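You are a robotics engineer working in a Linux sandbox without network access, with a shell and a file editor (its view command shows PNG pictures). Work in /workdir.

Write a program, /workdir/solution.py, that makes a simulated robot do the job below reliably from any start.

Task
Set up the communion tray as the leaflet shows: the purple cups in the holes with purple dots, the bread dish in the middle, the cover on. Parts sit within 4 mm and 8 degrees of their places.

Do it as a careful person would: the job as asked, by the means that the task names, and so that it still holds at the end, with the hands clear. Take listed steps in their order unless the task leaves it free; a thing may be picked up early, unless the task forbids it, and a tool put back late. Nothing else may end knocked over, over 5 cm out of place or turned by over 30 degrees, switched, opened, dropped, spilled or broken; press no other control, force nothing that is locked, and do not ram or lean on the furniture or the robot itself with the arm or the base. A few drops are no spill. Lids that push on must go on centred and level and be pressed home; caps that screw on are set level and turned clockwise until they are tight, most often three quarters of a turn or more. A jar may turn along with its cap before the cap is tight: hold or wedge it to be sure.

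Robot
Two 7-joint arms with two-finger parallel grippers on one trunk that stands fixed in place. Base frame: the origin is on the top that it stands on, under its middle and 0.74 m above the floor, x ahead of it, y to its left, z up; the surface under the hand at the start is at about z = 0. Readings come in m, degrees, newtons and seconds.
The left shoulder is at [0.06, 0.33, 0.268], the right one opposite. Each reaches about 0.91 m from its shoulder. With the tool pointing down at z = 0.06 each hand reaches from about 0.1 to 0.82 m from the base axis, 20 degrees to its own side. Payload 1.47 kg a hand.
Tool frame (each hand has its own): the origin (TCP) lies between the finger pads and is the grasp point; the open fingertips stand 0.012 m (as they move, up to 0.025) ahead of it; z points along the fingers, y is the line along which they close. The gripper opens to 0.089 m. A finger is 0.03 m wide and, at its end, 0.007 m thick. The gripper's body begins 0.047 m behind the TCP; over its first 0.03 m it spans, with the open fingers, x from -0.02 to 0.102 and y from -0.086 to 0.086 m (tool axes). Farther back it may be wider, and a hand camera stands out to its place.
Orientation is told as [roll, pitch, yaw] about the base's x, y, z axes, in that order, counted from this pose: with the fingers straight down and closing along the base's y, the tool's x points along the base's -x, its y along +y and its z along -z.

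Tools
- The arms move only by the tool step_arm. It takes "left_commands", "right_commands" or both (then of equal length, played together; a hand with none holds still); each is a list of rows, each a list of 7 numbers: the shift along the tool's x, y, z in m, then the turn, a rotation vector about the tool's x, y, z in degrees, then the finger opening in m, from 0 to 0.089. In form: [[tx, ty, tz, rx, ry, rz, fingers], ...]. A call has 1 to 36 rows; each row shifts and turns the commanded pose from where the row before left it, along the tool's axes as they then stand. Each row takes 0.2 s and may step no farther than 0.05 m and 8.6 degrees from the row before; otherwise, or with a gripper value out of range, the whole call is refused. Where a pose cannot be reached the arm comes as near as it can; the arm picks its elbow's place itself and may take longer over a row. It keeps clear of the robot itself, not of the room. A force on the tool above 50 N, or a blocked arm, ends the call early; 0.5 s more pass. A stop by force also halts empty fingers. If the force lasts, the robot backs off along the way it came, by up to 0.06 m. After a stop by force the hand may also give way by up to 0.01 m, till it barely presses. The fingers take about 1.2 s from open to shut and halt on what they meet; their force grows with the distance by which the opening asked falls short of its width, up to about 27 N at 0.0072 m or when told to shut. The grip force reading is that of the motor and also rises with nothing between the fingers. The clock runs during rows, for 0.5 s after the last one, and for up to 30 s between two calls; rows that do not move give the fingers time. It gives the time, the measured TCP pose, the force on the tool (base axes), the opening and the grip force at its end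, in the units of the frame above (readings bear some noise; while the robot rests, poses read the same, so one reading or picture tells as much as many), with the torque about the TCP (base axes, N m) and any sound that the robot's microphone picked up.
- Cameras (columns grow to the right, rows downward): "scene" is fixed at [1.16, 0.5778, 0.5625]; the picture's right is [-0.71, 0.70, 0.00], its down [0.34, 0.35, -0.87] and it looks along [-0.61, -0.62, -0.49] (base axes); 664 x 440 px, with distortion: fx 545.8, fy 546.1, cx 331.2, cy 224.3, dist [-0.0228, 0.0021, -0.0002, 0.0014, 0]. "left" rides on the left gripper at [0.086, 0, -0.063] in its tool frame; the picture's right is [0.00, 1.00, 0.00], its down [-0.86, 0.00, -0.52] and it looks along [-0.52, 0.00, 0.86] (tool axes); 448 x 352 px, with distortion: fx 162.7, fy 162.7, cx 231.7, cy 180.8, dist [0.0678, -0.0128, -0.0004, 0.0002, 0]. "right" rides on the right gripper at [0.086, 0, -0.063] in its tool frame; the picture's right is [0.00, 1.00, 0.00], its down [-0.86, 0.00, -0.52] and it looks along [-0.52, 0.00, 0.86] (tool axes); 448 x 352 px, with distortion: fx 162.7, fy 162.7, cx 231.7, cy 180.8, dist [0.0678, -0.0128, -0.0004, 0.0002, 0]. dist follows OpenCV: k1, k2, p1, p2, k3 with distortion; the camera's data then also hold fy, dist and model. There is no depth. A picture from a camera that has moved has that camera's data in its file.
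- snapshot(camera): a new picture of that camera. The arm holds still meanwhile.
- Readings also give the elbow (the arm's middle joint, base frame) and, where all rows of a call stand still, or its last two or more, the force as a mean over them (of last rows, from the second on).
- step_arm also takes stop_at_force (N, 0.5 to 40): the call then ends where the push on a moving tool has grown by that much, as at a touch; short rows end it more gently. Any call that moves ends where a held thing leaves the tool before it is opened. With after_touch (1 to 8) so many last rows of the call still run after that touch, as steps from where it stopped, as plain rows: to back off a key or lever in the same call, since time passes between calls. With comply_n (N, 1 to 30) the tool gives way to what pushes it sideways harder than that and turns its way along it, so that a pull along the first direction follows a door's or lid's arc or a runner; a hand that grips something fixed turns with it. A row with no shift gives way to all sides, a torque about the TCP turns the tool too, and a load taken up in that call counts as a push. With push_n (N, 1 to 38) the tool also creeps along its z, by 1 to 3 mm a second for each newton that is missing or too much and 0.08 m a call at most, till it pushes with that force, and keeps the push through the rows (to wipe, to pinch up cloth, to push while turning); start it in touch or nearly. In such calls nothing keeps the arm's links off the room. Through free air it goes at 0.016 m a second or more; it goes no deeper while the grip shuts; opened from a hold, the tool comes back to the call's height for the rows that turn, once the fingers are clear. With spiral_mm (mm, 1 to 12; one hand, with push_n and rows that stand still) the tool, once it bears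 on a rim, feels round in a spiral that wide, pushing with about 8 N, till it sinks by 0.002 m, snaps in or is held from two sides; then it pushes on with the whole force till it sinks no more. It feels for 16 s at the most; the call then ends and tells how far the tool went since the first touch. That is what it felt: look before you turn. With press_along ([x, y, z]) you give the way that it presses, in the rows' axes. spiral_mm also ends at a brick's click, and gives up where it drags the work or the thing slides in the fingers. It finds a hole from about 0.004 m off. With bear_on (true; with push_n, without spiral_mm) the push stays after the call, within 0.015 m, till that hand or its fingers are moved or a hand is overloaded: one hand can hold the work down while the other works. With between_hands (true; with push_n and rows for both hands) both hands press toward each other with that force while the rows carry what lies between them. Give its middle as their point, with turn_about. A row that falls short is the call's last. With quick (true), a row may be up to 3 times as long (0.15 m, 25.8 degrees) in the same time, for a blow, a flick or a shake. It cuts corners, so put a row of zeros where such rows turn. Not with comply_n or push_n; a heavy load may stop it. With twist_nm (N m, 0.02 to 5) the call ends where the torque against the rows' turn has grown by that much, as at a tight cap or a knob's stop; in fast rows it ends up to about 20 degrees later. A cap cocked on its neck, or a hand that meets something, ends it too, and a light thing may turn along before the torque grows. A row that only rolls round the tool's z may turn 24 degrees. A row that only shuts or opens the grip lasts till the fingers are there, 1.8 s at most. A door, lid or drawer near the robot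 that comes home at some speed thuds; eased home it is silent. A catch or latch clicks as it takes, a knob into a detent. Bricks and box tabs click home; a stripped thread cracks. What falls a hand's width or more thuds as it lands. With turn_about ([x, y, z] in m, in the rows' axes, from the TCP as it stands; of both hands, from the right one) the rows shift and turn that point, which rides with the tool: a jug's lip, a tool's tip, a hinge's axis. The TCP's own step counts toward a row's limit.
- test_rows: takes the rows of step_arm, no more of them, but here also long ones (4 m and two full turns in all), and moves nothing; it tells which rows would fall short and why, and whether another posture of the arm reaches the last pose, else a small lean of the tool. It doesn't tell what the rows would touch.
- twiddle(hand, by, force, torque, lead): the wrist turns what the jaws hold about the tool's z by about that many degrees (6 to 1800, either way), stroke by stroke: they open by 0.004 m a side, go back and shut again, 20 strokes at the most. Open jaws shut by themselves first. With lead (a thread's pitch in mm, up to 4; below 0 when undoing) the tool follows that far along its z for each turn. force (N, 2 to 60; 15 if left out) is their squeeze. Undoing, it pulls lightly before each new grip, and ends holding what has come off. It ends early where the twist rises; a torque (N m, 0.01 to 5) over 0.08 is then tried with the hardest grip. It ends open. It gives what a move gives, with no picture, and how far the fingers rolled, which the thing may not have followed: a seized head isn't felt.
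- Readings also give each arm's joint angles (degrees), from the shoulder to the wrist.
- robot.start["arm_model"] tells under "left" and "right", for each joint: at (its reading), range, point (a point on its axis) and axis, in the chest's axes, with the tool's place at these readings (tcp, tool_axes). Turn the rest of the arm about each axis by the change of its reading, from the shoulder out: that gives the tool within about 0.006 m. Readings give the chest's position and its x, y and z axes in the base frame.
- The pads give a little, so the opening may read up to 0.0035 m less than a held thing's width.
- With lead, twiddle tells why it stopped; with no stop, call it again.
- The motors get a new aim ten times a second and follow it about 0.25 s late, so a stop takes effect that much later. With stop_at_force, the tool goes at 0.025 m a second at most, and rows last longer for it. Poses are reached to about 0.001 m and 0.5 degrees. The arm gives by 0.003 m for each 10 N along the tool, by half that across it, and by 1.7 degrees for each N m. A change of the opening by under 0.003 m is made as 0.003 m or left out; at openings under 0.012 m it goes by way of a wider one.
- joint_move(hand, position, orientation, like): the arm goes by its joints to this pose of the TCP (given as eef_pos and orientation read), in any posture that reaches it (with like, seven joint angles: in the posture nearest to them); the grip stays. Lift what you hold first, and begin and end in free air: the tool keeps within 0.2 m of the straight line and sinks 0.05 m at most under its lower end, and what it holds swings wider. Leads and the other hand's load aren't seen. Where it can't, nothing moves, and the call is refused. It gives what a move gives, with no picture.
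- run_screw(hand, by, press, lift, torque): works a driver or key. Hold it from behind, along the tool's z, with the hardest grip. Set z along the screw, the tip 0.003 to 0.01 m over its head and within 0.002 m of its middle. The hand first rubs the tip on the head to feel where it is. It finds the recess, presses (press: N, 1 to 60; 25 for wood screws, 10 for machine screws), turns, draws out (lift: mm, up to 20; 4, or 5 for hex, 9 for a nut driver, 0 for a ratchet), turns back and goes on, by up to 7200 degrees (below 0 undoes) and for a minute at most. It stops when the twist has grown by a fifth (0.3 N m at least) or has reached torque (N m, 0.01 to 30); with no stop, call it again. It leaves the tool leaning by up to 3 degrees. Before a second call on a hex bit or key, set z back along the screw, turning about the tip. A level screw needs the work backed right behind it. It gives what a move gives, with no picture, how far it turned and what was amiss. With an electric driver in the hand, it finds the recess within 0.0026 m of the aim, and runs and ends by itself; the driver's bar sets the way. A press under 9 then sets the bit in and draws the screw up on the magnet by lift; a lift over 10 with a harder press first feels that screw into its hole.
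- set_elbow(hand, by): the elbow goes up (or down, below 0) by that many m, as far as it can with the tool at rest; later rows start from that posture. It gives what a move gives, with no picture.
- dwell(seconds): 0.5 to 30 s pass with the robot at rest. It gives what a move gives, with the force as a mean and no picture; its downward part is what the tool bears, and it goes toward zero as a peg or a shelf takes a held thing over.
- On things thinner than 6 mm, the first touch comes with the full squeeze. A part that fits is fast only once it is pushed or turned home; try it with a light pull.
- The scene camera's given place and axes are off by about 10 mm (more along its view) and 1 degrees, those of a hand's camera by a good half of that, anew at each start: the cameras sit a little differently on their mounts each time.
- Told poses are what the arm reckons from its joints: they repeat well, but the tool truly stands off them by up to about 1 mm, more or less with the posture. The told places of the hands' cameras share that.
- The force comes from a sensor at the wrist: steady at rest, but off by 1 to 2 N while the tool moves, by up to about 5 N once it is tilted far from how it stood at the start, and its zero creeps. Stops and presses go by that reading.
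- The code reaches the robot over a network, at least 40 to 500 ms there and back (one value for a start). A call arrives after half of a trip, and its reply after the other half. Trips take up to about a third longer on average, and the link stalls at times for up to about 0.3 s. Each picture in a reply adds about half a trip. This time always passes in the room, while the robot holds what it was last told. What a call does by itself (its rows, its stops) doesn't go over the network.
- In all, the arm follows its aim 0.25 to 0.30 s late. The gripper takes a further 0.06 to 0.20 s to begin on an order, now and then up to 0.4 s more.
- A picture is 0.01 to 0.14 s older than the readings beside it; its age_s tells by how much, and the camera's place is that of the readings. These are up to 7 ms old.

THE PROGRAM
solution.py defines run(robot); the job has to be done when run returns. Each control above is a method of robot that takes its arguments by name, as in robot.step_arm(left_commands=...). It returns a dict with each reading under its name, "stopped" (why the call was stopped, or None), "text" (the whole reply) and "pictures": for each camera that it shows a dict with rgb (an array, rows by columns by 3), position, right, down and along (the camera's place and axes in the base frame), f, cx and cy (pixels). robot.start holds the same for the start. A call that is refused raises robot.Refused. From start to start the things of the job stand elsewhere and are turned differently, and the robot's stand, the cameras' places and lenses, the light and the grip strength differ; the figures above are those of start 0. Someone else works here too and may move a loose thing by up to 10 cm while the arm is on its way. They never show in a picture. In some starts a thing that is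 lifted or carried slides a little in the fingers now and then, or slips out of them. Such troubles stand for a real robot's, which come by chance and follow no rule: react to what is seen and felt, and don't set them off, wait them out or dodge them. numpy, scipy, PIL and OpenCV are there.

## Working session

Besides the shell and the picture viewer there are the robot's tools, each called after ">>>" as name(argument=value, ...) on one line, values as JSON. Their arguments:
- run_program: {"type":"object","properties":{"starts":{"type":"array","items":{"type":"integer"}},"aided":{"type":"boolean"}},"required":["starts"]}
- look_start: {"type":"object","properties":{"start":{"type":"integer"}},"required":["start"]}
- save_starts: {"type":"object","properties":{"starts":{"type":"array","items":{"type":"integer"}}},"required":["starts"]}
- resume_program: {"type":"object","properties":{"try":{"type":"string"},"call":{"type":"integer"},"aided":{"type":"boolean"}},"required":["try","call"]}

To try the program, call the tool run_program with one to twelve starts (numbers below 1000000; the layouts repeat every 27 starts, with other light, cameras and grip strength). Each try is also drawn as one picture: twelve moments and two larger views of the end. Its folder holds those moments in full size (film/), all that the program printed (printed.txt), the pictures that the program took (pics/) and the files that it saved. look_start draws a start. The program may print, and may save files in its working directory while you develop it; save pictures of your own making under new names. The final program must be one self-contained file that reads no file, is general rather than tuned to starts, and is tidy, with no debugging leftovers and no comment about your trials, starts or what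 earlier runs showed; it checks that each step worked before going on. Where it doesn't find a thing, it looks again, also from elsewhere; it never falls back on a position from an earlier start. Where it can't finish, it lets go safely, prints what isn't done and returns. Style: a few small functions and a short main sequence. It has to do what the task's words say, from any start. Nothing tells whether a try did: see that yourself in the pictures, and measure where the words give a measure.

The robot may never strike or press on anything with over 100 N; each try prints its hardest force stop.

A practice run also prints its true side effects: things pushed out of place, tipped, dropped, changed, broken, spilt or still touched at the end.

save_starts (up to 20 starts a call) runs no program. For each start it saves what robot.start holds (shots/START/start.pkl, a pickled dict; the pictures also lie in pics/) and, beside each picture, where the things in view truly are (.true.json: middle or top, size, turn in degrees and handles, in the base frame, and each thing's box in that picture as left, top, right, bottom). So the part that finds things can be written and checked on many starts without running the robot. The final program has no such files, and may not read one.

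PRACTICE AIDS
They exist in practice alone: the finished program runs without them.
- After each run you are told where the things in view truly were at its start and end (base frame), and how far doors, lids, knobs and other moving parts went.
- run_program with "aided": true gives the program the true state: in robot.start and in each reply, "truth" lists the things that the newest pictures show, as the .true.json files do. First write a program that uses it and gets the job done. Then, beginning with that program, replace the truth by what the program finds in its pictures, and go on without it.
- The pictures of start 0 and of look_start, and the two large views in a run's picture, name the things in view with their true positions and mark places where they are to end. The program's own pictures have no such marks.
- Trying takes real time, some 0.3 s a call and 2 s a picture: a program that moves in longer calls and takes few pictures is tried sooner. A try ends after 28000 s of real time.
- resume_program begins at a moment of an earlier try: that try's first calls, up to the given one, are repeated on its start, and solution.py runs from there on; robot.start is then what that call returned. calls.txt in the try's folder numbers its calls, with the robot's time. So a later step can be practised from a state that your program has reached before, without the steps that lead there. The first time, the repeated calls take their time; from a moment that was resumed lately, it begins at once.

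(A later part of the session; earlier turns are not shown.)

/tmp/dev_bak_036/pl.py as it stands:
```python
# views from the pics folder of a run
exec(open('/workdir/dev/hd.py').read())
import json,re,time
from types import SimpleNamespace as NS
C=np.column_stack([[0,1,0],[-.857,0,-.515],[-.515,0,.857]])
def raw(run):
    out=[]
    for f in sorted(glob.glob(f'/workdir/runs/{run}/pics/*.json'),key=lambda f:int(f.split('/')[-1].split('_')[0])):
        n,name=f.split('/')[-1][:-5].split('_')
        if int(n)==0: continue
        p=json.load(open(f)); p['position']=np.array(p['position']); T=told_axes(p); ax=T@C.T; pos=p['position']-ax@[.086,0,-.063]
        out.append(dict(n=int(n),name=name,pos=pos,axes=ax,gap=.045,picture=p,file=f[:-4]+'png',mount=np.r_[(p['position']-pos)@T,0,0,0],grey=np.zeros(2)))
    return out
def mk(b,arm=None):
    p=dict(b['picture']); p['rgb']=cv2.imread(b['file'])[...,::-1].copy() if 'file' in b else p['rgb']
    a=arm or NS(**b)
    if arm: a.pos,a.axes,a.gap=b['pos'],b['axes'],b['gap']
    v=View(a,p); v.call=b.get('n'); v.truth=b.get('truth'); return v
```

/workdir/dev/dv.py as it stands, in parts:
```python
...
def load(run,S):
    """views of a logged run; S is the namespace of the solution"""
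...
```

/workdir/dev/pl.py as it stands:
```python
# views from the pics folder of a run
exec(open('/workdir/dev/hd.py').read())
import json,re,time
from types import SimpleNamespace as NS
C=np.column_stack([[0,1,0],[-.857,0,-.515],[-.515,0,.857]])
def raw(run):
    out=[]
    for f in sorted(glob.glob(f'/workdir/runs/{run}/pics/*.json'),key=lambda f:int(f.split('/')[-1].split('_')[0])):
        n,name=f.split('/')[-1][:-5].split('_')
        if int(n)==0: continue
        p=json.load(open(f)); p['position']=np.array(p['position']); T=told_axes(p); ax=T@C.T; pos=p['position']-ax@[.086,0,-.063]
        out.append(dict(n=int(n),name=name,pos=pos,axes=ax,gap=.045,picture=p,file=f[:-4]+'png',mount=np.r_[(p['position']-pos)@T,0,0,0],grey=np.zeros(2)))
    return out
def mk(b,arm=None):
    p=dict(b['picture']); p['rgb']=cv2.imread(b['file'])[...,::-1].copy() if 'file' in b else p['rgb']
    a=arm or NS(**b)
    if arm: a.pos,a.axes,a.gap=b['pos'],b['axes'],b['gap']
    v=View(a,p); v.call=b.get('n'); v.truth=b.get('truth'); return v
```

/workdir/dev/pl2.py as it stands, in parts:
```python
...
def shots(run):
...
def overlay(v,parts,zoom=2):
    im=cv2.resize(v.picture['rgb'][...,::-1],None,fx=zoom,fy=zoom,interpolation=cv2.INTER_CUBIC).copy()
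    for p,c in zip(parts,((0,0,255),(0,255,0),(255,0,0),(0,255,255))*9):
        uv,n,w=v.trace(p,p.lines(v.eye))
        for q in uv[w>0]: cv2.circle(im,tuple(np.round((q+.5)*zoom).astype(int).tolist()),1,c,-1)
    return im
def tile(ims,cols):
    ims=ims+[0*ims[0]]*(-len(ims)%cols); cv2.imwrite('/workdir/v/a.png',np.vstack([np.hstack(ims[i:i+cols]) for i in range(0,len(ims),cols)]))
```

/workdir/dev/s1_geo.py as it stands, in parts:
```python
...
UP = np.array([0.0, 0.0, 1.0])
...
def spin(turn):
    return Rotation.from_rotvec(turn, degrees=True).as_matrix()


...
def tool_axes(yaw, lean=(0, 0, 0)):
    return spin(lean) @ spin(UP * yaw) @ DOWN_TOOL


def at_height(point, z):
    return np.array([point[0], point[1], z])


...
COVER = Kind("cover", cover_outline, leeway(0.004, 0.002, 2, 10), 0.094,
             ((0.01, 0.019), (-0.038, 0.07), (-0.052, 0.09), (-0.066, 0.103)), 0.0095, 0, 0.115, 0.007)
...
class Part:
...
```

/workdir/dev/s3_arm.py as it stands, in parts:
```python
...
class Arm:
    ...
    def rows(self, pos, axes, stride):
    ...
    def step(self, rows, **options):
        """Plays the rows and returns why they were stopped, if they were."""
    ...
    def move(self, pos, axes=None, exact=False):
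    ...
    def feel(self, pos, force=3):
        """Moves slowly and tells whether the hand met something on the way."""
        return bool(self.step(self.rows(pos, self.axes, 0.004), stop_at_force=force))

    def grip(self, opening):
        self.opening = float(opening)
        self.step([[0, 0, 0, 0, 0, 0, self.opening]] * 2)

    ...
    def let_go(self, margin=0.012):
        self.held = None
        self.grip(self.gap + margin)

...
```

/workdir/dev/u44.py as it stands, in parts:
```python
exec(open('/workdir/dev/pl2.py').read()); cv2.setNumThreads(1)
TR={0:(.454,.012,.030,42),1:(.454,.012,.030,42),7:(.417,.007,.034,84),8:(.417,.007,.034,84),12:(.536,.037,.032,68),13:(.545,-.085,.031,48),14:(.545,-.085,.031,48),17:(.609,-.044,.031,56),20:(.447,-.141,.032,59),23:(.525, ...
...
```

```bash
cd /workdir; cat dev/hd.py; cat > dev/u45.py <<'EOF'
exec(open('/workdir/dev/pl2.py').read())
import re
cases=[]
for f in sorted(glob.glob('/workdir/runs/0[123]*/log.txt')):
    run=f.split('/')[-2]
    if int(run[:3])<18: continue
    ns=[int(m.group(1)) for m in re.finditer(r'check_grip.fit \[\[v(\d+)\] M\] -> <gold cover',open(f).read())]
    if not ns: continue
    try: B=shots(run)
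    except Exception as e: print(run,'skip',repr(e)[:60]); continue
    for n in ns:
        b=B[n]; o=[o for o in b['truth'] or [] if 'cover' in o['name']]
        if o: b['run']=run; b['cover']=o[0]; cases.append(b); print(run,n,o[0]['centre'],o[0]['tilt'],o[0]['yaw'],b['pos'],round(b['pos'][2]-o[0]['centre'][2]-.042,4))
pickle.dump(cases,open('/workdir/dev/hover.pkl','wb')); print(len(cases)); print(cases[0]['cover'])
EOF
python3 dev/u45.py
```

```text
import sys; sys.path.insert(0,'/workdir/dev')
exec(''.join(open(f'/workdir/dev/{n}.py').read() for n in ('s1_geo','s2_vis','s3_arm','s4_job')))
from dv import *
def crop(v,p,half,zoom,gain=1):
    im=cv2.resize(np.clip(v.picture['rgb'][...,::-1]*float(gain),0,255).astype(np.uint8),None,fx=zoom,fy=zoom,interpolation=cv2.INTER_CUBIC)
    return cv2.getRectSubPix(im,(2*half*zoom,2*half*zoom),tuple(map(float,np.clip((v.project(p)+.5)*zoom,0,[448*zoom-1,352*zoom-1]))))
def tru(v,name,near=None):
    T=[o for o in v.truth if name in o['name']]
    return min(T,key=lambda o:0 if near is None else length(o['centre']-near)) if T else None
def surveys(run):
    V,arms,T=load(run,globals()); G=[]
    for v in V:
        if abs(v.tcp[2]-.18)<.008:
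            if G and G[-1][-1].arm is v.arm and v.call-G[-1][-1].call<8: G[-1].append(v)
            else: G.append([v])
    return [g for g in G if len(g)>=8]
def truths(g):
    T=[]
    for v in g:
        for o in v.truth:
            if any(k in o['name'] for k in('n cup','dish','cover')) and not any(o['name']==q['name'] and length(np.subtract(o['centre'],q['centre']))<.005 for q in T): T.append(o)
    return T
def centre(p): return p.point(UP*{'cup':-.019,'bread dish':-.016,'tray':-.014,'insert':.0065,'cover':-.042}[p.kind.name])
018_start1 669 [0.529, -0.012, 0.097] 0 -90.0 [ 0.5294 -0.0112  0.1393] 0.0003
018_start10 722 [0.543, -0.022, 0.099] 1 90.0 [ 0.5431 -0.0231  0.1421] 0.0011
018_start11 540 [0.46, -0.036, 0.097] 1 -90.0 [ 0.46   -0.0357  0.1405] 0.0015
018_start12 553 [0.464, -0.049, 0.097] 1 90.0 [ 0.4646 -0.0488  0.1417] 0.0027
018_start16 933 [0.542, -0.016, 0.097] 1 -90.0 [ 0.5426 -0.0152  0.1396] 0.0006
018_start6 539 [0.461, -0.039, 0.096] 1 90.0 [ 0.4609 -0.0384  0.1401] 0.0021
018_start8 774 [0.444, -0.016, 0.098] 3 90.0 [ 0.4434 -0.0173  0.1406] 0.0006
020_start9 1776 [0.448, -0.078, 0.099] 1 90.0 [ 0.4485 -0.0767  0.1402] -0.0008
021_start0 1844 [0.521, -0.025, 0.097] 1 90.0 [ 0.5218 -0.0239  0.1397] 0.0007
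021_start1 1239 [0.53, -0.012, 0.097] 2 -90.0 [ 0.53   -0.0121  0.1407] 0.0017
021_start10 1556 [0.538, -0.023, 0.097] 1 -90.0 [ 0.5391 -0.0231  0.141 ] 0.002
021_start4 1913 [0.517, -0.027, 0.098] 5 -90.0 [ 0.5125 -0.0269  0.1403] 0.0003
021_start6 1745 [0.461, -0.041, 0.095] 1 90.0 [ 0.4605 -0.0399  0.1396] 0.0026
022_start13 746 [0.465, -0.007, 0.096] 1 -90.0 [ 0.4655 -0.007   0.1415] 0.0035
022_start14 781 [0.511, -0.032, 0.092] 0 90.0 [ 0.5119 -0.0313  0.1397] 0.0057
022_start15 1106 [0.535, -0.028, 0.096] 0 90.0 [ 0.5351 -0.0276  0.1381] 0.0001
022_start2 755 [0.518, -0.028, 0.097] 1 -90.0 [ 0.5182 -0.0279  0.1407] 0.0017
022_start5 678 [0.52, -0.054, 0.096] 1 90.0 [ 0.5208 -0.055   0.1395] 0.0015
022_start7 638 [0.539, -0.039, 0.097] 1 -90.0 [ 0.5399 -0.0394  0.1411] 0.0021
022_start9 554 [0.449, -0.076, 0.097] 0 90.0 [ 0.4492 -0.0757  0.1411] 0.0021
036_start1 663 [0.529, -0.01, 0.09] 1 -90.0 [ 0.5294 -0.0104  0.1398] 0.0078
036_start21 674 [0.495, -0.025, 0.096] 2 -90.0 [ 0.4956 -0.0259  0.1389] 0.0009
036_start26 809 [0.445, -0.036, 0.098] 2 90.0 [ 0.4444 -0.0356  0.1406] 0.0006
036_start8 633 [0.443, -0.015, 0.098] 1 90.0 [ 0.4432 -0.0168  0.1413] 0.0013
038_start1025 581 [0.446, -0.035, 0.096] 3 90.0 [ 0.4469 -0.0348  0.1403] 0.0023
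25
{'name': 'tray cover', 'centre': [0.529, -0.012, 0.097], 'size': [0.205, 0.205, 0.104], 'yaw': -90.0, 'tilt': 0, 'foot_top_z': [0.043, 0.15]}
```

```bash
cd /workdir; cat > dev/u46.py <<'EOF'
exec(open('/workdir/dev/pl2.py').read())
cases=pickle.load(open('/workdir/dev/hover.pkl','rb'))
ims=[]
for b in [c for c in cases if c['run'] in ('022_start13','036_start1','022_start15','022_start9')]:
    v=mk(b); o=b['cover']; p=Part(COVER,np.array(o['centre'])+.042*UP,spin(UP*o['yaw']))
    ims.append(overlay(v,[p])[:600,100:800]); cv2.putText(ims[-1],b['run'],(5,20),0,.6,(0,0,255),2)
tile(ims,2)
EOF
python3 dev/u46.py
```

```text
(no output)
```

View /workdir/v/a.png

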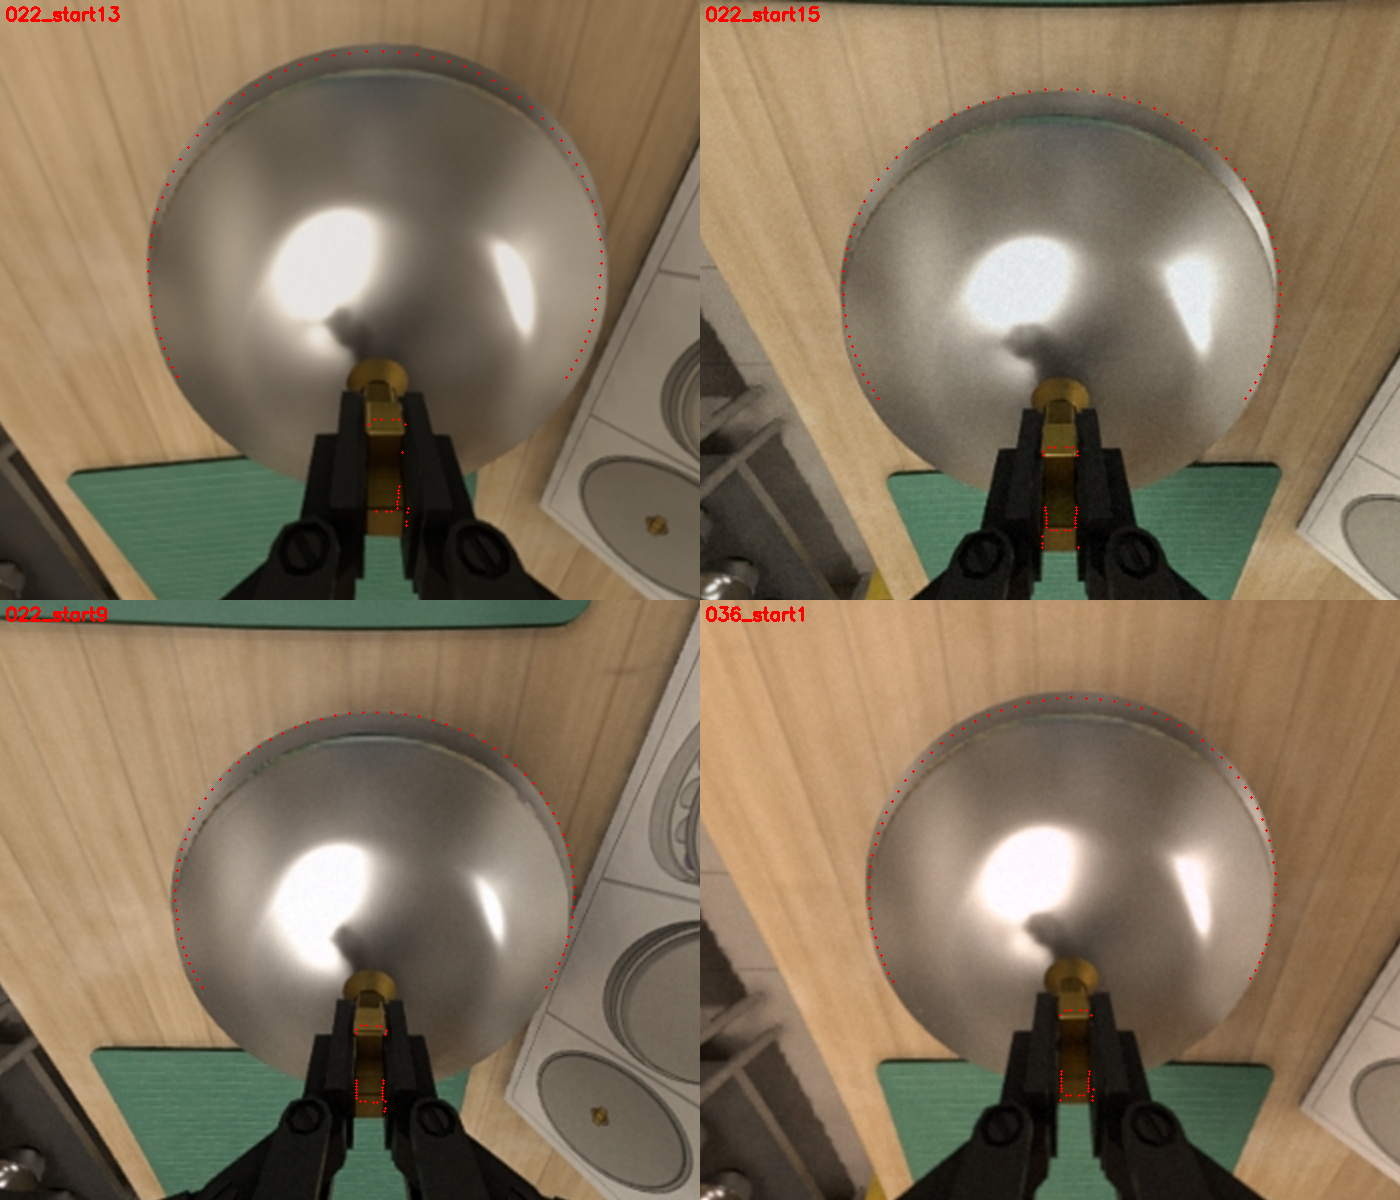

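```bash
cd /workdir; grep -h -B1 "sits" runs/0{18,19,20,21,22,36,38}*/log.txt | grep "cover" | cut -c1-140; cat dev/s1_geo.py dev/s2_vis.py dev/s3_arm.py > solution.py; cat >> solution.py <<'EOF'


def run(robot):
    rd = dict(robot.start)
    if 'left' not in rd.get('pictures', {}): rd['pictures'] = robot.snapshot(camera='left')['pictures']
    arm = Arm(robot, rd, 'left'); arm.opening = 0.0025
    def say(t):
        T = robot.snapshot(camera='left')['truth']
        print(t, arm.pos, [(o['name'][-5:], o['centre'], o['tilt']) for o in T if 'cover' in o['name'] or 'n tray' in o['name']])
    home, axes = arm.pos + 0.006 * UP, tool_axes(90) @ spin([0, -0.5, 0])
    arm.move(home, axes); say('home')
    for off in ([0.002, 0, 0], [0.003, 0, 0], [0.004, 0, 0], [0.006, 0, 0], [0, 0.003, 0], [0, 0.005, 0], [0, -0.005, 0], [0, -0.008, 0]):
        arm.move(home + off - 0.011 * UP, axes); say(f'\nover {off}')
        arm.feel(home + off - 0.035 * UP); say('touch')
        arm.move(home + off, axes)
EOF
```

```text
 724.5 #684   inspect.polished [] -> [0.739 <gold cover [ 0.5295 -0.0126  0.0694] t1 b90 d[ 0.6 -0.6  1.4] t0 y-90.0>]
 784.0 #737   inspect.polished [] -> [0.706 <gold cover [ 0.543  -0.0221  0.0692] t1 b90 d[ 0.1 -0.1  1.2] t0 y90.0>]
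 552.4 #555   inspect.polished [] -> [0.708 <gold cover [ 0.461  -0.0378  0.0685] t1 b91 d[0.1 0.2 0.5] t0 y-90.0>]
 554.4 #568   inspect.polished [] -> [0.740 <gold cover [ 0.465  -0.0496  0.0693] t1 b91 d[1.  0.4 1.3] t0 y90.0>]
1048.5 #948   inspect.polished [] -> [0.729 <gold cover [ 0.5421 -0.0172  0.0694] t1 b90 d[ 0.1 -0.2  1.4] t0 y-90.0>]
 612.9 #554   inspect.polished [] -> [0.724 <gold cover [ 0.4606 -0.0403  0.0706] t1 b90 d[-0.3  1.7  2.6] t0 y90.0>]
 853.1 #789   inspect.polished [] -> [0.710 <gold cover [ 0.4431 -0.0188  0.0669] t1 b91 d[-0.8  0.2 -1.1] t0 y90.0>]
1545.5 #1437   inspect.polished [] -> [0.500 <gold cover [0.4749 0.1399 0.0677] t8 b22 d[-2.1  1.6 -3.4] t11 y18.0>]
1631.5 #1435   inspect.polished [] -> [0.613 <gold cover [0.4429 0.0619 0.0678] t5 b92 d[-3.1  3.3 -2.2] t10 y93.0>]
2028.4 #1791   inspect.polished [] -> [0.742 <gold cover [ 0.4487 -0.0774  0.068 ] t1 b89 d[0.8 1.6 0. ] t0 y90.0>]
1598.6 #1484   inspect.polished [] -> [0.616 <gold cover [0.5035 0.1174 0.0723] t10 b95 d[1.3 1.2 2.3] t10 y95.0>]
1908.5 #1778   inspect.polished [] -> [0.599 <gold cover [0.5104 0.0397 0.0744] t12 b92 d[1.2 0.7 0.2] t12 y92.0>]
1994.2 #1862   inspect.polished [] -> [0.724 <gold cover [ 0.5218 -0.0259  0.0687] t1 b90 d[1.9 0.1 0.7] t0 y90.0>]
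1492.8 #1257   inspect.polished [] -> [0.735 <gold cover [ 0.5301 -0.0116  0.0684] t0 b90 d[ 0.1 -0.6  0.4] t0 y-90.0>]
1863.8 #1574   inspect.polished [] -> [0.710 <gold cover [ 0.5396 -0.0236  0.0689] t1 b90 d[-0.3  0.4  0.9] t0 y-90.0>]
2030.6 #1811   inspect.polished [] -> [0.653 <gold cover [0.4795 0.1522 0.0718] t10 b21 d[0.4 0.1 0.7] t10 y21.0>]
2160.9 #1931   inspect.polished [] -> [0.730 <gold cover [ 0.5139 -0.0274  0.0695] t1 b90 d[0.  0.6 1.5] t0 y-90.0>]
1952.7 #1577   inspect.polished [] -> [0.677 <gold cover [ 0.4634 -0.005   0.0729] t14 b91 d[0.5 1.2 1.8] t14 y90.0>]
2087.7 #1685   inspect.polished [] -> [0.676 <gold cover [0.4546 0.1312 0.0729] t10 b93 d[-0.3  1.1  1.8] t11 y93.0>]
2178.7 #1763   inspect.polished [] -> [0.717 <gold cover [ 0.4606 -0.0411  0.0705] t1 b91 d[-0.3  0.8  2.5] t0 y91.0>]
 801.1 #764   inspect.polished [] -> [0.745 <gold cover [ 0.4658 -0.0083  0.0697] t1 b90 d[0.8 0.6 1.7] t0 y-90.0>]
 819.6 #799   inspect.polished [] -> [0.734 <gold cover [ 0.512  -0.034   0.0703] t1 b90 d[1.1 0.  2.3] t0 y90.0>]
1488.6 #1124   inspect.polished [] -> [0.727 <gold cover [ 0.5357 -0.0288  0.0697] t1 b91 d[-0.2  1.3  1.7] t0 y90.0>]
 756.3 #773   inspect.polished [] -> [0.757 <gold cover [ 0.5191 -0.0294  0.0687] t1 b90 d[-0.9 -0.4  0.7] t0 y-90.0>]
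 919.1 #696   inspect.polished [] -> [0.748 <gold cover [ 0.5213 -0.0542  0.0693] t1 b92 d[-0.6 -1.2  1.3] t0 y90.0>]
 823.4 #656   inspect.polished [] -> [0.727 <gold cover [ 0.5402 -0.0402  0.0692] t1 b91 d[-0.7 -0.2  1.2] t0 y-90.0>]
 599.9 #572   inspect.polished [] -> [0.759 <gold cover [ 0.4499 -0.0769  0.0683] t1 b89 d[-0.1  1.   0.3] t0 y90.0>]
 758.9 #681   inspect.polished [] -> [0.735 <gold cover [ 0.5302 -0.0118  0.0685] t1 b90 d[ 0.3 -0.8  0.5] t0 y-90.0>]
 683.9 #692   inspect.polished [] -> [0.734 <gold cover [ 0.4948 -0.0253  0.0694] t1 b91 d[-0.1  0.7  1.4] t0 y-90.0>]
 984.7 #827   inspect.polished [] -> [0.700 <gold cover [ 0.4443 -0.0367  0.0682] t1 b90 d[-1.6 -0.7  0.2] t0 y90.0>]
 737.6 #651   inspect.polished [] -> [0.752 <gold cover [ 0.4422 -0.0186  0.0674] t1 b91 d[-0.7  0.4 -0.7] t0 y90.0>]
 605.7 #599   inspect.polished [] -> [0.726 <gold cover [ 0.4471 -0.0334  0.0705] t1 b90 d[ 0.2 -0.4  2.5] t0 y90.0>]
```

>>> resume_program(try="037_start1025", call=508, aided=true)

```text
start 1025: the program ran to its end; ended at 712 s after 42 calls; force stops 0; side effects: communion cover is still touched; picture: runs/043_start1025/film.png
truly, at the start (base frame, m): communion tray middle [0.446, -0.035, 0.014], turned 3.0 degrees; cup insert middle [0.43, -0.399, 0.015], turned -93.0 degrees; communion cup middle [0.653, -0.26, 0.025], turned 92.0 degrees; communion cup middle [0.651, -0.193, 0.025], turned 92.0 degrees; communion cup middle [0.704, -0.32, 0.013], turned 123.0 degrees; communion cup middle [0.564, -0.281, 0.025], turned 3.0 degrees; communion cup middle [0.587, -0.195, 0.025], turned 92.0 degrees; communion cup middle [0.451, -0.249, 0.025], turned 87.0 degrees; communion cup middle [0.664, 0.351, 0.025], turned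 -90.0 degrees; communion cup middle [0.603, 0.376, 0.025], turned -73.0 degrees; communion cup middle [0.676, 0.163, 0.025], turned 83.0 degrees; communion cup middle [0.589, 0.15, 0.025], turned 93.0 degrees; communion cup middle [0.585, 0.217, 0.025], turned 93.0 degrees; communion cup middle [0.584, 0.319, 0.025], turned 139.0 degrees; bread dish middle [0.678, -0.439, 0.02], turned -82.0 degrees; tray cover middle [0.405, 0.328, 0.057], turned -105.0 degrees
truly, at the end (base frame, m): communion tray middle [0.446, -0.034, 0.014], turned 3.0 degrees; cup insert middle [0.447, -0.035, 0.027], turned -89.0 degrees; communion cup middle [0.509, -0.069, 0.023], turned 162.0 degrees; communion cup middle [0.448, -0.104, 0.023], turned 69.0 degrees; communion cup middle [0.482, -0.094, 0.023], turned 94.0 degrees; tray cover middle [0.446, -0.039, 0.097], turned 90.0 degrees; leaflet middle [0.216, -0.03, 0.133], turned 90.0 degrees; drain board middle [0.514, -0.297, 0.003], turned 92.0 degrees; drain board middle [0.508, 0.246, 0.003], turned 93.0 degrees
home [ 0.4462 -0.0362  0.1461] [(' tray', [0.446, -0.035, 0.014], 0), ('cover', [0.446, -0.033, 0.098], 1)]

over [0.002, 0, 0] [ 0.4488 -0.0346  0.1344] [(' tray', [0.446, -0.035, 0.014], 0), ('cover', [0.449, -0.031, 0.086], 1)]
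touch [ 0.4471 -0.0358  0.1218] [(' tray', [0.446, -0.035, 0.014], 0), ('cover', [0.447, -0.033, 0.073], 0)]

over [0.003, 0, 0] [ 0.4493 -0.0363  0.1353] [(' tray', [0.446, -0.035, 0.014], 0), ('cover', [0.449, -0.034, 0.086], 1)]
touch [ 0.4485 -0.0358  0.1227] [(' tray', [0.446, -0.035, 0.014], 0), ('cover', [0.448, -0.033, 0.074], 1)]

over [0.004, 0, 0] [ 0.4504 -0.0354  0.1345] [(' tray', [0.446, -0.035, 0.014], 0), ('cover', [0.45, -0.033, 0.086], 1)]
touch [ 0.4504 -0.0357  0.1279] [(' tray', [0.446, -0.035, 0.014], 0), ('cover', [0.45, -0.033, 0.079], 1)]

over [0.006, 0, 0] [ 0.453  -0.0352  0.1357] [(' tray', [0.446, -0.035, 0.014], 0), ('cover', [0.453, -0.033, 0.087], 1)]
touch [ 0.453  -0.0353  0.1278] [(' tray', [0.446, -0.035, 0.014], 0), ('cover', [0.453, -0.033, 0.079], 1)]

over [0, 0.003, 0] [ 0.4467 -0.0323  0.1359] [(' tray', [0.446, -0.035, 0.014], 0), ('cover', [0.446, -0.03, 0.087], 1)]
touch [ 0.4469 -0.0325  0.1247] [(' tray', [0.446, -0.035, 0.014], 0), ('cover', [0.447, -0.031, 0.076], 2)]

over [0, 0.005, 0] [ 0.4463 -0.0304  0.1356] [(' tray', [0.446, -0.034, 0.014], 0), ('cover', [0.446, -0.029, 0.087], 2)]
touch [ 0.4466 -0.0309  0.1252] [(' tray', [0.446, -0.034, 0.014], 0), ('cover', [0.446, -0.029, 0.077], 2)]

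over [0, -0.005, 0] [ 0.4469 -0.0406  0.1362] [(' tray', [0.446, -0.034, 0.014], 0), ('cover', [0.446, -0.039, 0.087], 2)]
touch [ 0.4464 -0.0401  0.1233] [(' tray', [0.446, -0.034, 0.014], 0), ('cover', [0.446, -0.037, 0.075], 1)]

over [0, -0.008, 0] [ 0.447  -0.0436  0.1362] [(' tray', [0.446, -0.034, 0.014], 0), ('cover', [0.447, -0.04, 0.087], 2)]
touch [ 0.4472 -0.0437  0.1254] [(' tray', [0.446, -0.034, 0.014], 0), ('cover', [0.447, -0.04, 0.077], 2)]
```

```bash
cd /workdir; cat dev/s1_geo.py dev/s2_vis.py dev/s3_arm.py dev/s4_job.py > solution.py; cat >> solution.py <<'EOF'


def run(robot):
    rd = dict(robot.start)
    if 'left' not in rd.get('pictures', {}): rd['pictures'] = robot.snapshot(camera='left')['pictures']
    arm = Arm(robot, rd, 'left'); arm.opening = 0.0025
    def say(t):
        T = robot.snapshot(camera='left')['truth']
        print(t, arm.pos, [(o['name'][-5:], o['centre'], o['tilt']) for o in T if 'cover' in o['name'] or 'n tray' in o['name']])
        return [np.array(o['centre']) for o in T if 'cover' in o['name']][0]
    home, axes = arm.pos + 0.006 * UP, tool_axes(90) @ spin([0, -0.5, 0])
    arm.move(home, axes); say('home')
    for off in ([0, 0.003, 0], [0, 0.005, 0], [0, -0.005, 0], [0.004, 0, 0], [0.006, 0, 0], [-0.005, 0, 0], [0, -0.006, 0], [0.004, 0.004, 0], [0, 0.008, 0]):
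        arm.move(home + off - 0.011 * UP, axes); say(f'\nover {off}')
        arm.feel(home + off - 0.035 * UP); say('touch')
        arm.let_go(); arm.grip(0.03); c = say('released')
        arm.move(c + 0.044 * UP, axes); arm.grip(0.0025)
        home = at_height([0.446, -0.035], 0.1405)
        arm.move(at_height(arm.pos, 0.1405), axes); arm.move(home, axes)
EOF
```

```text
(no output)
```

>>> resume_program(try="037_start1025", call=508, aided=true)

```text
start 1025: the program ran to its end; ended at 775 s after 101 calls; force stops 0; side effects: communion cover is still touched; picture: runs/044_start1025/film.png
truly, at the start (base frame, m): communion tray middle [0.446, -0.035, 0.014], turned 3.0 degrees; cup insert middle [0.43, -0.399, 0.015], turned -93.0 degrees; communion cup middle [0.653, -0.26, 0.025], turned 92.0 degrees; communion cup middle [0.651, -0.193, 0.025], turned 92.0 degrees; communion cup middle [0.704, -0.32, 0.013], turned 123.0 degrees; communion cup middle [0.564, -0.281, 0.025], turned 3.0 degrees; communion cup middle [0.587, -0.195, 0.025], turned 92.0 degrees; communion cup middle [0.451, -0.249, 0.025], turned 87.0 degrees; communion cup middle [0.664, 0.351, 0.025], turned -90.0 degrees; communion cup middle [0.603, 0.376, 0.025], turned -73.0 degrees; communion cup middle [0.676, 0.163, 0.025], turned 83.0 degrees; communion cup middle [0.589, 0.15, 0.025], turned 93.0 degrees; communion cup middle [0.585, 0.217, 0.025], turned 93.0 degrees; communion cup middle [0.584, 0.319, 0.025], turned 139.0 degrees; bread dish middle [0.678, -0.439, 0.02], turned -82.0 degrees; tray cover middle [0.405, 0.328, 0.057], turned -105.0 degrees
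truly, at the end (base frame, m): communion tray middle [0.445, -0.034, 0.014], turned 3.0 degrees; cup insert middle [0.447, -0.035, 0.027], turned -90.0 degrees; communion cup middle [0.508, -0.069, 0.023], turned 162.0 degrees; communion cup middle [0.447, -0.104, 0.023], turned 69.0 degrees; communion cup middle [0.411, -0.095, 0.023], turned 93.0 degrees; communion cup middle [0.481, -0.094, 0.023], turned 93.0 degrees; tray cover middle [0.446, -0.035, 0.097], turned 90.0 degrees; leaflet middle [0.216, -0.03, 0.133], turned 90.0 degrees; drain board middle [0.514, -0.297, 0.003], turned 92.0 degrees; drain board middle [0.508, 0.246, 0.003], turned 93.0 degrees
0304  0.1196] [(' tray', [0.446, -0.035, 0.014], 0), ('cover', [0.446, -0.033, 0.073], 0)]

over [0, -0.005, 0] [ 0.4463 -0.04    0.1298] [(' tray', [0.446, -0.035, 0.014], 0), ('cover', [0.446, -0.041, 0.086], 1)]
touch [ 0.4463 -0.0394  0.1202] [(' tray', [0.446, -0.035, 0.014], 0), ('cover', [0.446, -0.039, 0.077], 2)]
released [ 0.4463 -0.0395  0.1201] [(' tray', [0.446, -0.035, 0.014], 0), ('cover', [0.446, -0.039, 0.076], 2)]

over [0.004, 0, 0] [ 0.4495 -0.0352  0.129 ] [(' tray', [0.446, -0.035, 0.014], 0), ('cover', [0.45, -0.035, 0.085], 2)]
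touch [ 0.45   -0.0356  0.1236] [(' tray', [0.446, -0.035, 0.014], 0), ('cover', [0.45, -0.036, 0.08], 1)]
released [ 0.4499 -0.0355  0.1233] [(' tray', [0.446, -0.035, 0.014], 0), ('cover', [0.447, -0.035, 0.073], 0)]

over [0.006, 0, 0] [ 0.4525 -0.0343  0.1291] [(' tray', [0.446, -0.034, 0.014], 0), ('cover', [0.452, -0.035, 0.085], 1)]
touch [ 0.4522 -0.0344  0.1235] [(' tray', [0.446, -0.034, 0.014], 0), ('cover', [0.452, -0.035, 0.079], 1)]
released [ 0.4518 -0.0348  0.1237] [(' tray', [0.446, -0.034, 0.014], 0), ('cover', [0.447, -0.034, 0.073], 0)]

over [-0.005, 0, 0] [ 0.4412 -0.0349  0.129 ] [(' tray', [0.446, -0.034, 0.014], 0), ('cover', [0.441, -0.035, 0.085], 0)]
touch [ 0.4413 -0.0347  0.1228] [(' tray', [0.445, -0.034, 0.014], 0), ('cover', [0.442, -0.035, 0.079], 1)]
released [ 0.4417 -0.0344  0.1228] [(' tray', [0.445, -0.034, 0.014], 0), ('cover', [0.444, -0.035, 0.073], 0)]

over [0, -0.006, 0] [ 0.4457 -0.0417  0.1301] [(' tray', [0.445, -0.034, 0.014], 0), ('cover', [0.446, -0.04, 0.086], 0)]
touch [ 0.4461 -0.0407  0.1218] [(' tray', [0.445, -0.034, 0.014], 0), ('cover', [0.446, -0.039, 0.078], 2)]
released [ 0.4461 -0.0408  0.1218] [(' tray', [0.445, -0.034, 0.014], 0), ('cover', [0.446, -0.036, 0.073], 0)]

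over [0.004, 0.004, 0] [ 0.4497 -0.0312  0.129 ] [(' tray', [0.445, -0.034, 0.014], 0), ('cover', [0.45, -0.031, 0.084], 0)]
touch [ 0.4498 -0.0311  0.1236] [(' tray', [0.445, -0.034, 0.014], 0), ('cover', [0.45, -0.031, 0.079], 1)]
released [ 0.4499 -0.0311  0.1237] [(' tray', [0.445, -0.034, 0.014], 0), ('cover', [0.446, -0.033, 0.073], 0)]

over [0, 0.008, 0] [ 0.4467 -0.0274  0.13  ] [(' tray', [0.445, -0.034, 0.014], 0), ('cover', [0.446, -0.027, 0.085], 0)]
touch [ 0.4462 -0.0272  0.1213] [(' tray', [0.445, -0.034, 0.014], 0), ('cover', [0.446, -0.028, 0.077], 2)]
released [ 0.4461 -0.0268  0.1213] [(' tray', [0.445, -0.034, 0.014], 0), ('cover', [0.446, -0.029, 0.077], 2)]
```

```bash
cd /workdir; for r in 024 025 026 027 028 029 030 031 032 033 034 035; do echo "== $r $(head -1 runs/${r}_start26/calls.txt)"; cut -c1-260 runs/${r}_start26/printed.txt | head -4; done; cat dev/s1_geo.py dev/s2_vis.py dev/s3_arm.py dev/s4_job.py > solution.py; cat >> solution.py <<'EOF'


def run(robot):
    rd = dict(robot.start)
    s = robot.snapshot(camera='left'); rd['pictures'] = s['pictures']
    arm = Arm(robot, rd, 'left'); arm.opening = 0.0025
    print(arm.pos, rd['left_orientation'], rd['left_ft_force'], [(o['name'][-5:], o['centre'], o['tilt']) for o in s['truth'] if 'cover' in o['name'] or 'n tray' in o['name']])
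    arm.step(arm.rows(arm.pos + 0.05 * UP, arm.axes, 0.004)); arm.move(arm.pos + [0, 0.25, 0.1])
    T = robot.snapshot(camera='scene')['truth']
    print([(o['centre'], o['tilt']) for o in T if 'n cup' in o['name'] and o['tilt'] > 0], sum('n cup' in o['name'] for o in T))
EOF
```

```text
== 024 1 5.3 s step_arm
{'stopped': None, 'left_eef_pos': [0.409, 0.0026, 0.1767], 'left_orientation': [-0.1, 0.0, -180.0], 'left_ft_force': [0.0, 0.3, 0.6], 'left_finger_gap': 0.0215}
left communion tray [0.446, -0.035, 0.014] 0 3.0 [0.0, 0.028]
left cup insert [0.446, -0.036, 0.027] 0 -89.0 [0.018, 0.037]
left communion cup [0.376, -0.035, 0.023] 0 96.0 [0.004, 0.042]
== 025 1 5.3 s step_arm
{'stopped': None, 'left_eef_pos': [0.4023, 0.3283, 0.2002], 'left_orientation': [0.2, -0.3, -108.3], 'left_ft_force': [-0.1, 0.2, -2.3], 'left_finger_gap': 0.0096}
communion tray [0.446, -0.035, 0.014] 0 3.0 [0.0, 0.028]
communion cup [0.41, 0.027, 0.023] 0 82.0 [0.004, 0.042]
tray cover [0.403, 0.328, 0.157] 1 -108.0 [0.103, 0.212]
== 026 1 5.3 s step_arm
{'stopped': None, 'left_eef_pos': [0.4441, -0.0351, 0.1393], 'left_orientation': [-2.1, 1.4, 89.8], 'left_ft_force': [-0.1, 0.3, -2.1], 'left_finger_gap': 0.0096}
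communion tray [0.446, -0.035, 0.014] 0 3.0 [0.0, 0.028]
communion cup [0.41, 0.027, 0.023] 0 82.0 [0.004, 0.042]
tray cover [0.447, -0.036, 0.096] 2 90.0 [0.039, 0.153]
== 027 1 5.3 s step_arm
{'stopped': None, 'left_eef_pos': [0.4431, -0.0351, 0.1278], 'left_orientation': [-1.2, 0.6, 89.9], 'left_ft_force': [-0.1, 0.1, -2.0], 'left_finger_gap': 0.0096}
communion tray [0.446, -0.035, 0.014] 0 3.0 [0.0, 0.028]
communion cup [0.41, 0.027, 0.023] 0 82.0 [0.004, 0.042]
tray cover [0.446, -0.035, 0.085] 1 90.0 [0.03, 0.14]
== 028 1 5.3 s step_arm
{'stopped': "stopped in row 5 (left hand): the force on the tool changed by as much as was asked; the commanded pose now lies on the row's line, as far along as the tool got", 'left_eef_pos': [0.4433, -0.0354, 0.1174], 'left_orientation': [-1.1, 0.5, 89.8], 'l
communion tray [0.446, -0.035, 0.014] 0 3.0 [0.0, 0.028]
tray cover [0.446, -0.036, 0.074] 1 90.0 [0.021, 0.128]
== 029 1 5.3 s step_arm
{'stopped': None, 'left_eef_pos': [0.4433, -0.0351, 0.1343], 'left_orientation': [-1.8, 0.8, 89.9], 'left_ft_force': [0.2, 0.5, -2.3], 'left_finger_gap': 0.0096}
communion tray [0.446, -0.035, 0.014] 0 3.0 [0.0, 0.028]
tray cover [0.446, -0.036, 0.091] 2 90.0 [0.036, 0.147]
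tray cover [0.446, -0.035, 0.091] 2 90.0 [0.036, 0.147]
== 030 1 5.3 s step_arm
{'stopped': "stopped in row 5 (left hand): the force on the tool changed by as much as was asked; the commanded pose now lies on the row's line, as far along as the tool got", 'left_eef_pos': [0.4439, -0.0352, 0.1169], 'left_orientation': [-0.3, 4.5, 89.9], 'l
communion tray [0.446, -0.035, 0.014] 0 3.0 [0.0, 0.028]
tray cover [0.446, -0.037, 0.074] 0 90.0 [0.021, 0.126]
== 031 1 5.3 s step_arm
{'stopped': None, 'left_eef_pos': [0.444, -0.0362, 0.1262], 'left_orientation': [-0.3, 4.5, 89.9], 'left_ft_force': [0.2, 0.3, -1.2], 'left_finger_gap': 0.0096}
communion tray [0.446, -0.035, 0.014] 0 3.0 [0.0, 0.028]
tray cover [0.445, -0.038, 0.082] 1 90.0 [0.028, 0.136]
== 032 1 5.3 s step_arm
{'stopped': None, 'left_eef_pos': [0.443, -0.0358, 0.137], 'left_orientation': [-0.7, 4.3, 89.9], 'left_ft_force': [0.0, 0.3, -2.2], 'left_finger_gap': 0.0096}
communion tray [0.446, -0.035, 0.014] 0 3.0 [0.0, 0.028]
tray cover [0.445, -0.037, 0.094] 1 90.0 [0.04, 0.148]
== 033 1 5.3 s step_arm
{'stopped': None, 'left_eef_pos': [0.4444, -0.0376, 0.1262], 'left_orientation': [-0.4, 4.9, 90.5], 'left_ft_force': [0.2, 0.4, -1.9], 'left_finger_gap': 0.0096}
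communion tray [0.446, -0.035, 0.014] 0 3.0 [0.0, 0.028]
tray cover [0.446, -0.039, 0.083] 0 90.0 [0.03, 0.136]
== 034 1 5.3 s step_arm
{'stopped': "stopped in row 4 (left hand): the force on the tool changed by as much as was asked; the commanded pose now lies on the row's line, as far along as the tool got", 'left_eef_pos': [0.4441, -0.0362, 0.1177], 'left_orientation': [-0.3, 4.7, 90.5], 'l
communion tray [0.446, -0.035, 0.014] 0 3.0 [0.0, 0.028]
tray cover [0.446, -0.037, 0.074] 1 91.0 [0.021, 0.128]
tray cover [0.446, -0.037, 0.075] 1 91.0 [0.021, 0.129]
== 035 1 5.3 s step_arm
(0, -0.002) before [-1. -2.] 1 stop True 0.1176 ([-0.3, 0.2, -1.6], [-0.03, 0.08, 0.0]) cover [0.445, -0.037, 0.074] 1 after tilt 1 tray [0.446, -0.035, 0.014] insert [[0.445, -0.034, 0.027]] 7 []
(0, -0.003) before [ 0. -1.] 1 stop True 0.1232 ([0.1, 0.3, -1.9], [-0.05, 0.05, 0.02]) cover [0.446, -0.036, 0.075] 1 after tilt 1 tray [0.446, -0.035, 0.014] insert [[0.445, -0.034, 0.027]] 7 []
(0, -0.004) before [ 0. -3.] 1 stop True 0.1253 ([-1.2, 1.4, -1.9], [-0.02, 0.12, 0.04]) cover [0.447, -0.038, 0.077] 2 after tilt 2 tray [0.446, -0.035, 0.014] insert [[0.446, -0.034, 0.027]] 7 []
(0, -0.005) before [-1. -5.] 2 stop True 0.1256 ([-0.2, 0.5, -2.1], [0.01, 0.04, 0.01]) cover [0.445, -0.04, 0.077] 2 after tilt 2 tray [0.446, -0.035, 0.014] insert [[0.446, -0.034, 0.027]] 7 []
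```

>>> resume_program(try="023_start26", call=605, aided=true)

```text
start 26: the program ran to its end; ended at 960 s after 4 calls; force stops 0; side effects: communion cover is still touched; picture: runs/045_start26/film.png
truly, at the start (base frame, m): communion tray middle [0.446, -0.035, 0.014], turned 3.0 degrees; cup insert middle [0.43, -0.4, 0.015], turned -93.0 degrees; communion cup middle [0.653, -0.26, 0.025], turned 92.0 degrees; communion cup middle [0.651, -0.193, 0.025], turned 92.0 degrees; communion cup middle [0.703, -0.32, 0.013], turned 123.0 degrees; communion cup middle [0.564, -0.281, 0.025], turned 3.0 degrees; communion cup middle [0.587, -0.195, 0.025], turned 92.0 degrees; communion cup middle [0.45, -0.249, 0.025], turned 87.0 degrees; communion cup middle [0.664, 0.351, 0.025], turned -90.0 degrees; communion cup middle [0.603, 0.375, 0.025], turned -73.0 degrees; communion cup middle [0.676, 0.162, 0.025], turned 83.0 degrees; communion cup middle [0.589, 0.149, 0.025], turned 93.0 degrees; communion cup middle [0.586, 0.216, 0.025], turned 93.0 degrees; communion cup middle [0.584, 0.318, 0.025], turned 139.0 degrees; bread dish middle [0.678, -0.44, 0.02], turned -82.0 degrees; tray cover middle [0.405, 0.328, 0.057], turned -105.0 degrees
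truly, at the end (base frame, m): communion tray middle [0.446, -0.035, 0.014], turned 3.0 degrees; cup insert middle [0.445, -0.034, 0.027], turned -89.0 degrees; communion cup middle [0.375, -0.034, 0.023], turned 95.0 degrees; communion cup middle [0.384, -0.071, 0.023], turned 98.0 degrees; communion cup middle [0.507, -0.068, 0.023], turned 163.0 degrees; communion cup middle [0.446, -0.105, 0.023], turned 7.0 degrees; communion cup middle [0.411, -0.096, 0.023], turned 83.0 degrees; communion cup middle [0.481, -0.096, 0.023], turned 96.0 degrees; communion cup middle [0.515, -0.034, 0.023], turned -60.0 degrees; communion cup middle [0.382, 0.0, 0.023], turned -142.0 degrees; communion cup middle [0.41, 0.027, 0.023], turned 82.0 degrees; communion cup middle [0.445, 0.036, 0.023], turned 90.0 degrees; communion cup middle [0.505, 0.0, 0.023], turned 97.0 degrees; communion cup middle [0.479, 0.026, 0.023], turned 177.0 degrees; bread dish middle [0.446, -0.035, 0.037], turned -78.0 degrees; tray cover middle [0.445, 0.215, 0.224], turned 90.0 degrees
[ 0.4433 -0.0354  0.1174] [-1.1, 0.5, 89.8] [0.0, 0.5, -1.2] [(' tray', [0.446, -0.035, 0.014], 0), ('cover', [0.446, -0.036, 0.074], 1)]
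[] 12
```

>>> resume_program(try="023_start26", call=610, aided=true)

```text
start 26: the program ran to its end; ended at 966 s after 4 calls; force stops 0; side effects: communion cover is still touched; picture: runs/046_start26/film.png
truly, at the start (base frame, m): communion tray middle [0.446, -0.035, 0.014], turned 3.0 degrees; cup insert middle [0.43, -0.4, 0.015], turned -93.0 degrees; communion cup middle [0.653, -0.26, 0.025], turned 92.0 degrees; communion cup middle [0.651, -0.193, 0.025], turned 92.0 degrees; communion cup middle [0.703, -0.32, 0.013], turned 123.0 degrees; communion cup middle [0.564, -0.281, 0.025], turned 3.0 degrees; communion cup middle [0.587, -0.195, 0.025], turned 92.0 degrees; communion cup middle [0.45, -0.249, 0.025], turned 87.0 degrees; communion cup middle [0.664, 0.351, 0.025], turned -90.0 degrees; communion cup middle [0.603, 0.375, 0.025], turned -73.0 degrees; communion cup middle [0.676, 0.162, 0.025], turned 83.0 degrees; communion cup middle [0.589, 0.149, 0.025], turned 93.0 degrees; communion cup middle [0.586, 0.216, 0.025], turned 93.0 degrees; communion cup middle [0.584, 0.318, 0.025], turned 139.0 degrees; bread dish middle [0.678, -0.44, 0.02], turned -82.0 degrees; tray cover middle [0.405, 0.328, 0.057], turned -105.0 degrees
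truly, at the end (base frame, m): communion tray middle [0.446, -0.035, 0.014], turned 3.0 degrees; cup insert middle [0.445, -0.034, 0.027], turned -89.0 degrees; communion cup middle [0.375, -0.034, 0.023], turned 95.0 degrees; communion cup middle [0.384, -0.071, 0.023], turned 98.0 degrees; communion cup middle [0.507, -0.068, 0.023], turned 163.0 degrees; communion cup middle [0.446, -0.105, 0.023], turned 7.0 degrees; communion cup middle [0.411, -0.096, 0.023], turned 83.0 degrees; communion cup middle [0.481, -0.096, 0.023], turned 96.0 degrees; communion cup middle [0.515, -0.034, 0.023], turned -60.0 degrees; communion cup middle [0.382, 0.0, 0.023], turned -142.0 degrees; communion cup middle [0.41, 0.027, 0.023], turned 82.0 degrees; communion cup middle [0.445, 0.035, 0.023], turned 90.0 degrees; communion cup middle [0.505, 0.0, 0.023], turned 97.0 degrees; communion cup middle [0.479, 0.026, 0.023], turned 177.0 degrees; bread dish middle [0.446, -0.035, 0.037], turned -78.0 degrees; tray cover middle [0.443, 0.212, 0.225], turned 90.0 degrees
[ 0.4439 -0.0352  0.1169] [-0.3, 4.5, 89.9] [0.5, 1.1, -2.2] [(' tray', [0.446, -0.035, 0.014], 0), ('cover', [0.446, -0.037, 0.074], 0)]
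[] 12
```

>>> resume_program(try="023_start26", call=615, aided=true)

```text
start 26: the program ran to its end; ended at 971 s after 4 calls; force stops 0; side effects: communion cover is still touched; picture: runs/047_start26/film.png
truly, at the start (base frame, m): communion tray middle [0.446, -0.035, 0.014], turned 3.0 degrees; cup insert middle [0.43, -0.4, 0.015], turned -93.0 degrees; communion cup middle [0.653, -0.26, 0.025], turned 92.0 degrees; communion cup middle [0.651, -0.193, 0.025], turned 92.0 degrees; communion cup middle [0.703, -0.32, 0.013], turned 123.0 degrees; communion cup middle [0.564, -0.281, 0.025], turned 3.0 degrees; communion cup middle [0.587, -0.195, 0.025], turned 92.0 degrees; communion cup middle [0.45, -0.249, 0.025], turned 87.0 degrees; communion cup middle [0.664, 0.351, 0.025], turned -90.0 degrees; communion cup middle [0.603, 0.375, 0.025], turned -73.0 degrees; communion cup middle [0.676, 0.162, 0.025], turned 83.0 degrees; communion cup middle [0.589, 0.149, 0.025], turned 93.0 degrees; communion cup middle [0.586, 0.216, 0.025], turned 93.0 degrees; communion cup middle [0.584, 0.318, 0.025], turned 139.0 degrees; bread dish middle [0.678, -0.44, 0.02], turned -82.0 degrees; tray cover middle [0.405, 0.328, 0.057], turned -105.0 degrees
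truly, at the end (base frame, m): communion tray middle [0.446, -0.035, 0.014], turned 3.0 degrees; cup insert middle [0.445, -0.034, 0.027], turned -89.0 degrees; communion cup middle [0.375, -0.034, 0.023], turned 95.0 degrees; communion cup middle [0.384, -0.072, 0.023], turned 98.0 degrees; communion cup middle [0.507, -0.068, 0.023], turned 163.0 degrees; communion cup middle [0.446, -0.105, 0.023], turned 7.0 degrees; communion cup middle [0.411, -0.096, 0.023], turned 83.0 degrees; communion cup middle [0.481, -0.096, 0.023], turned 96.0 degrees; communion cup middle [0.515, -0.034, 0.023], turned -60.0 degrees; communion cup middle [0.382, 0.0, 0.023], turned -142.0 degrees; communion cup middle [0.41, 0.027, 0.023], turned 82.0 degrees; communion cup middle [0.445, 0.035, 0.023], turned 90.0 degrees; communion cup middle [0.505, 0.0, 0.023], turned 97.0 degrees; communion cup middle [0.479, 0.026, 0.023], turned 177.0 degrees; bread dish middle [0.446, -0.035, 0.037], turned -78.0 degrees; tray cover middle [0.446, 0.211, 0.224], turned 90.0 degrees
[ 0.4441 -0.0362  0.1177] [-0.3, 4.7, 90.5] [0.4, 1.7, -2.4] [(' tray', [0.446, -0.035, 0.014], 0), ('cover', [0.446, -0.037, 0.074], 1)]
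[] 12
```

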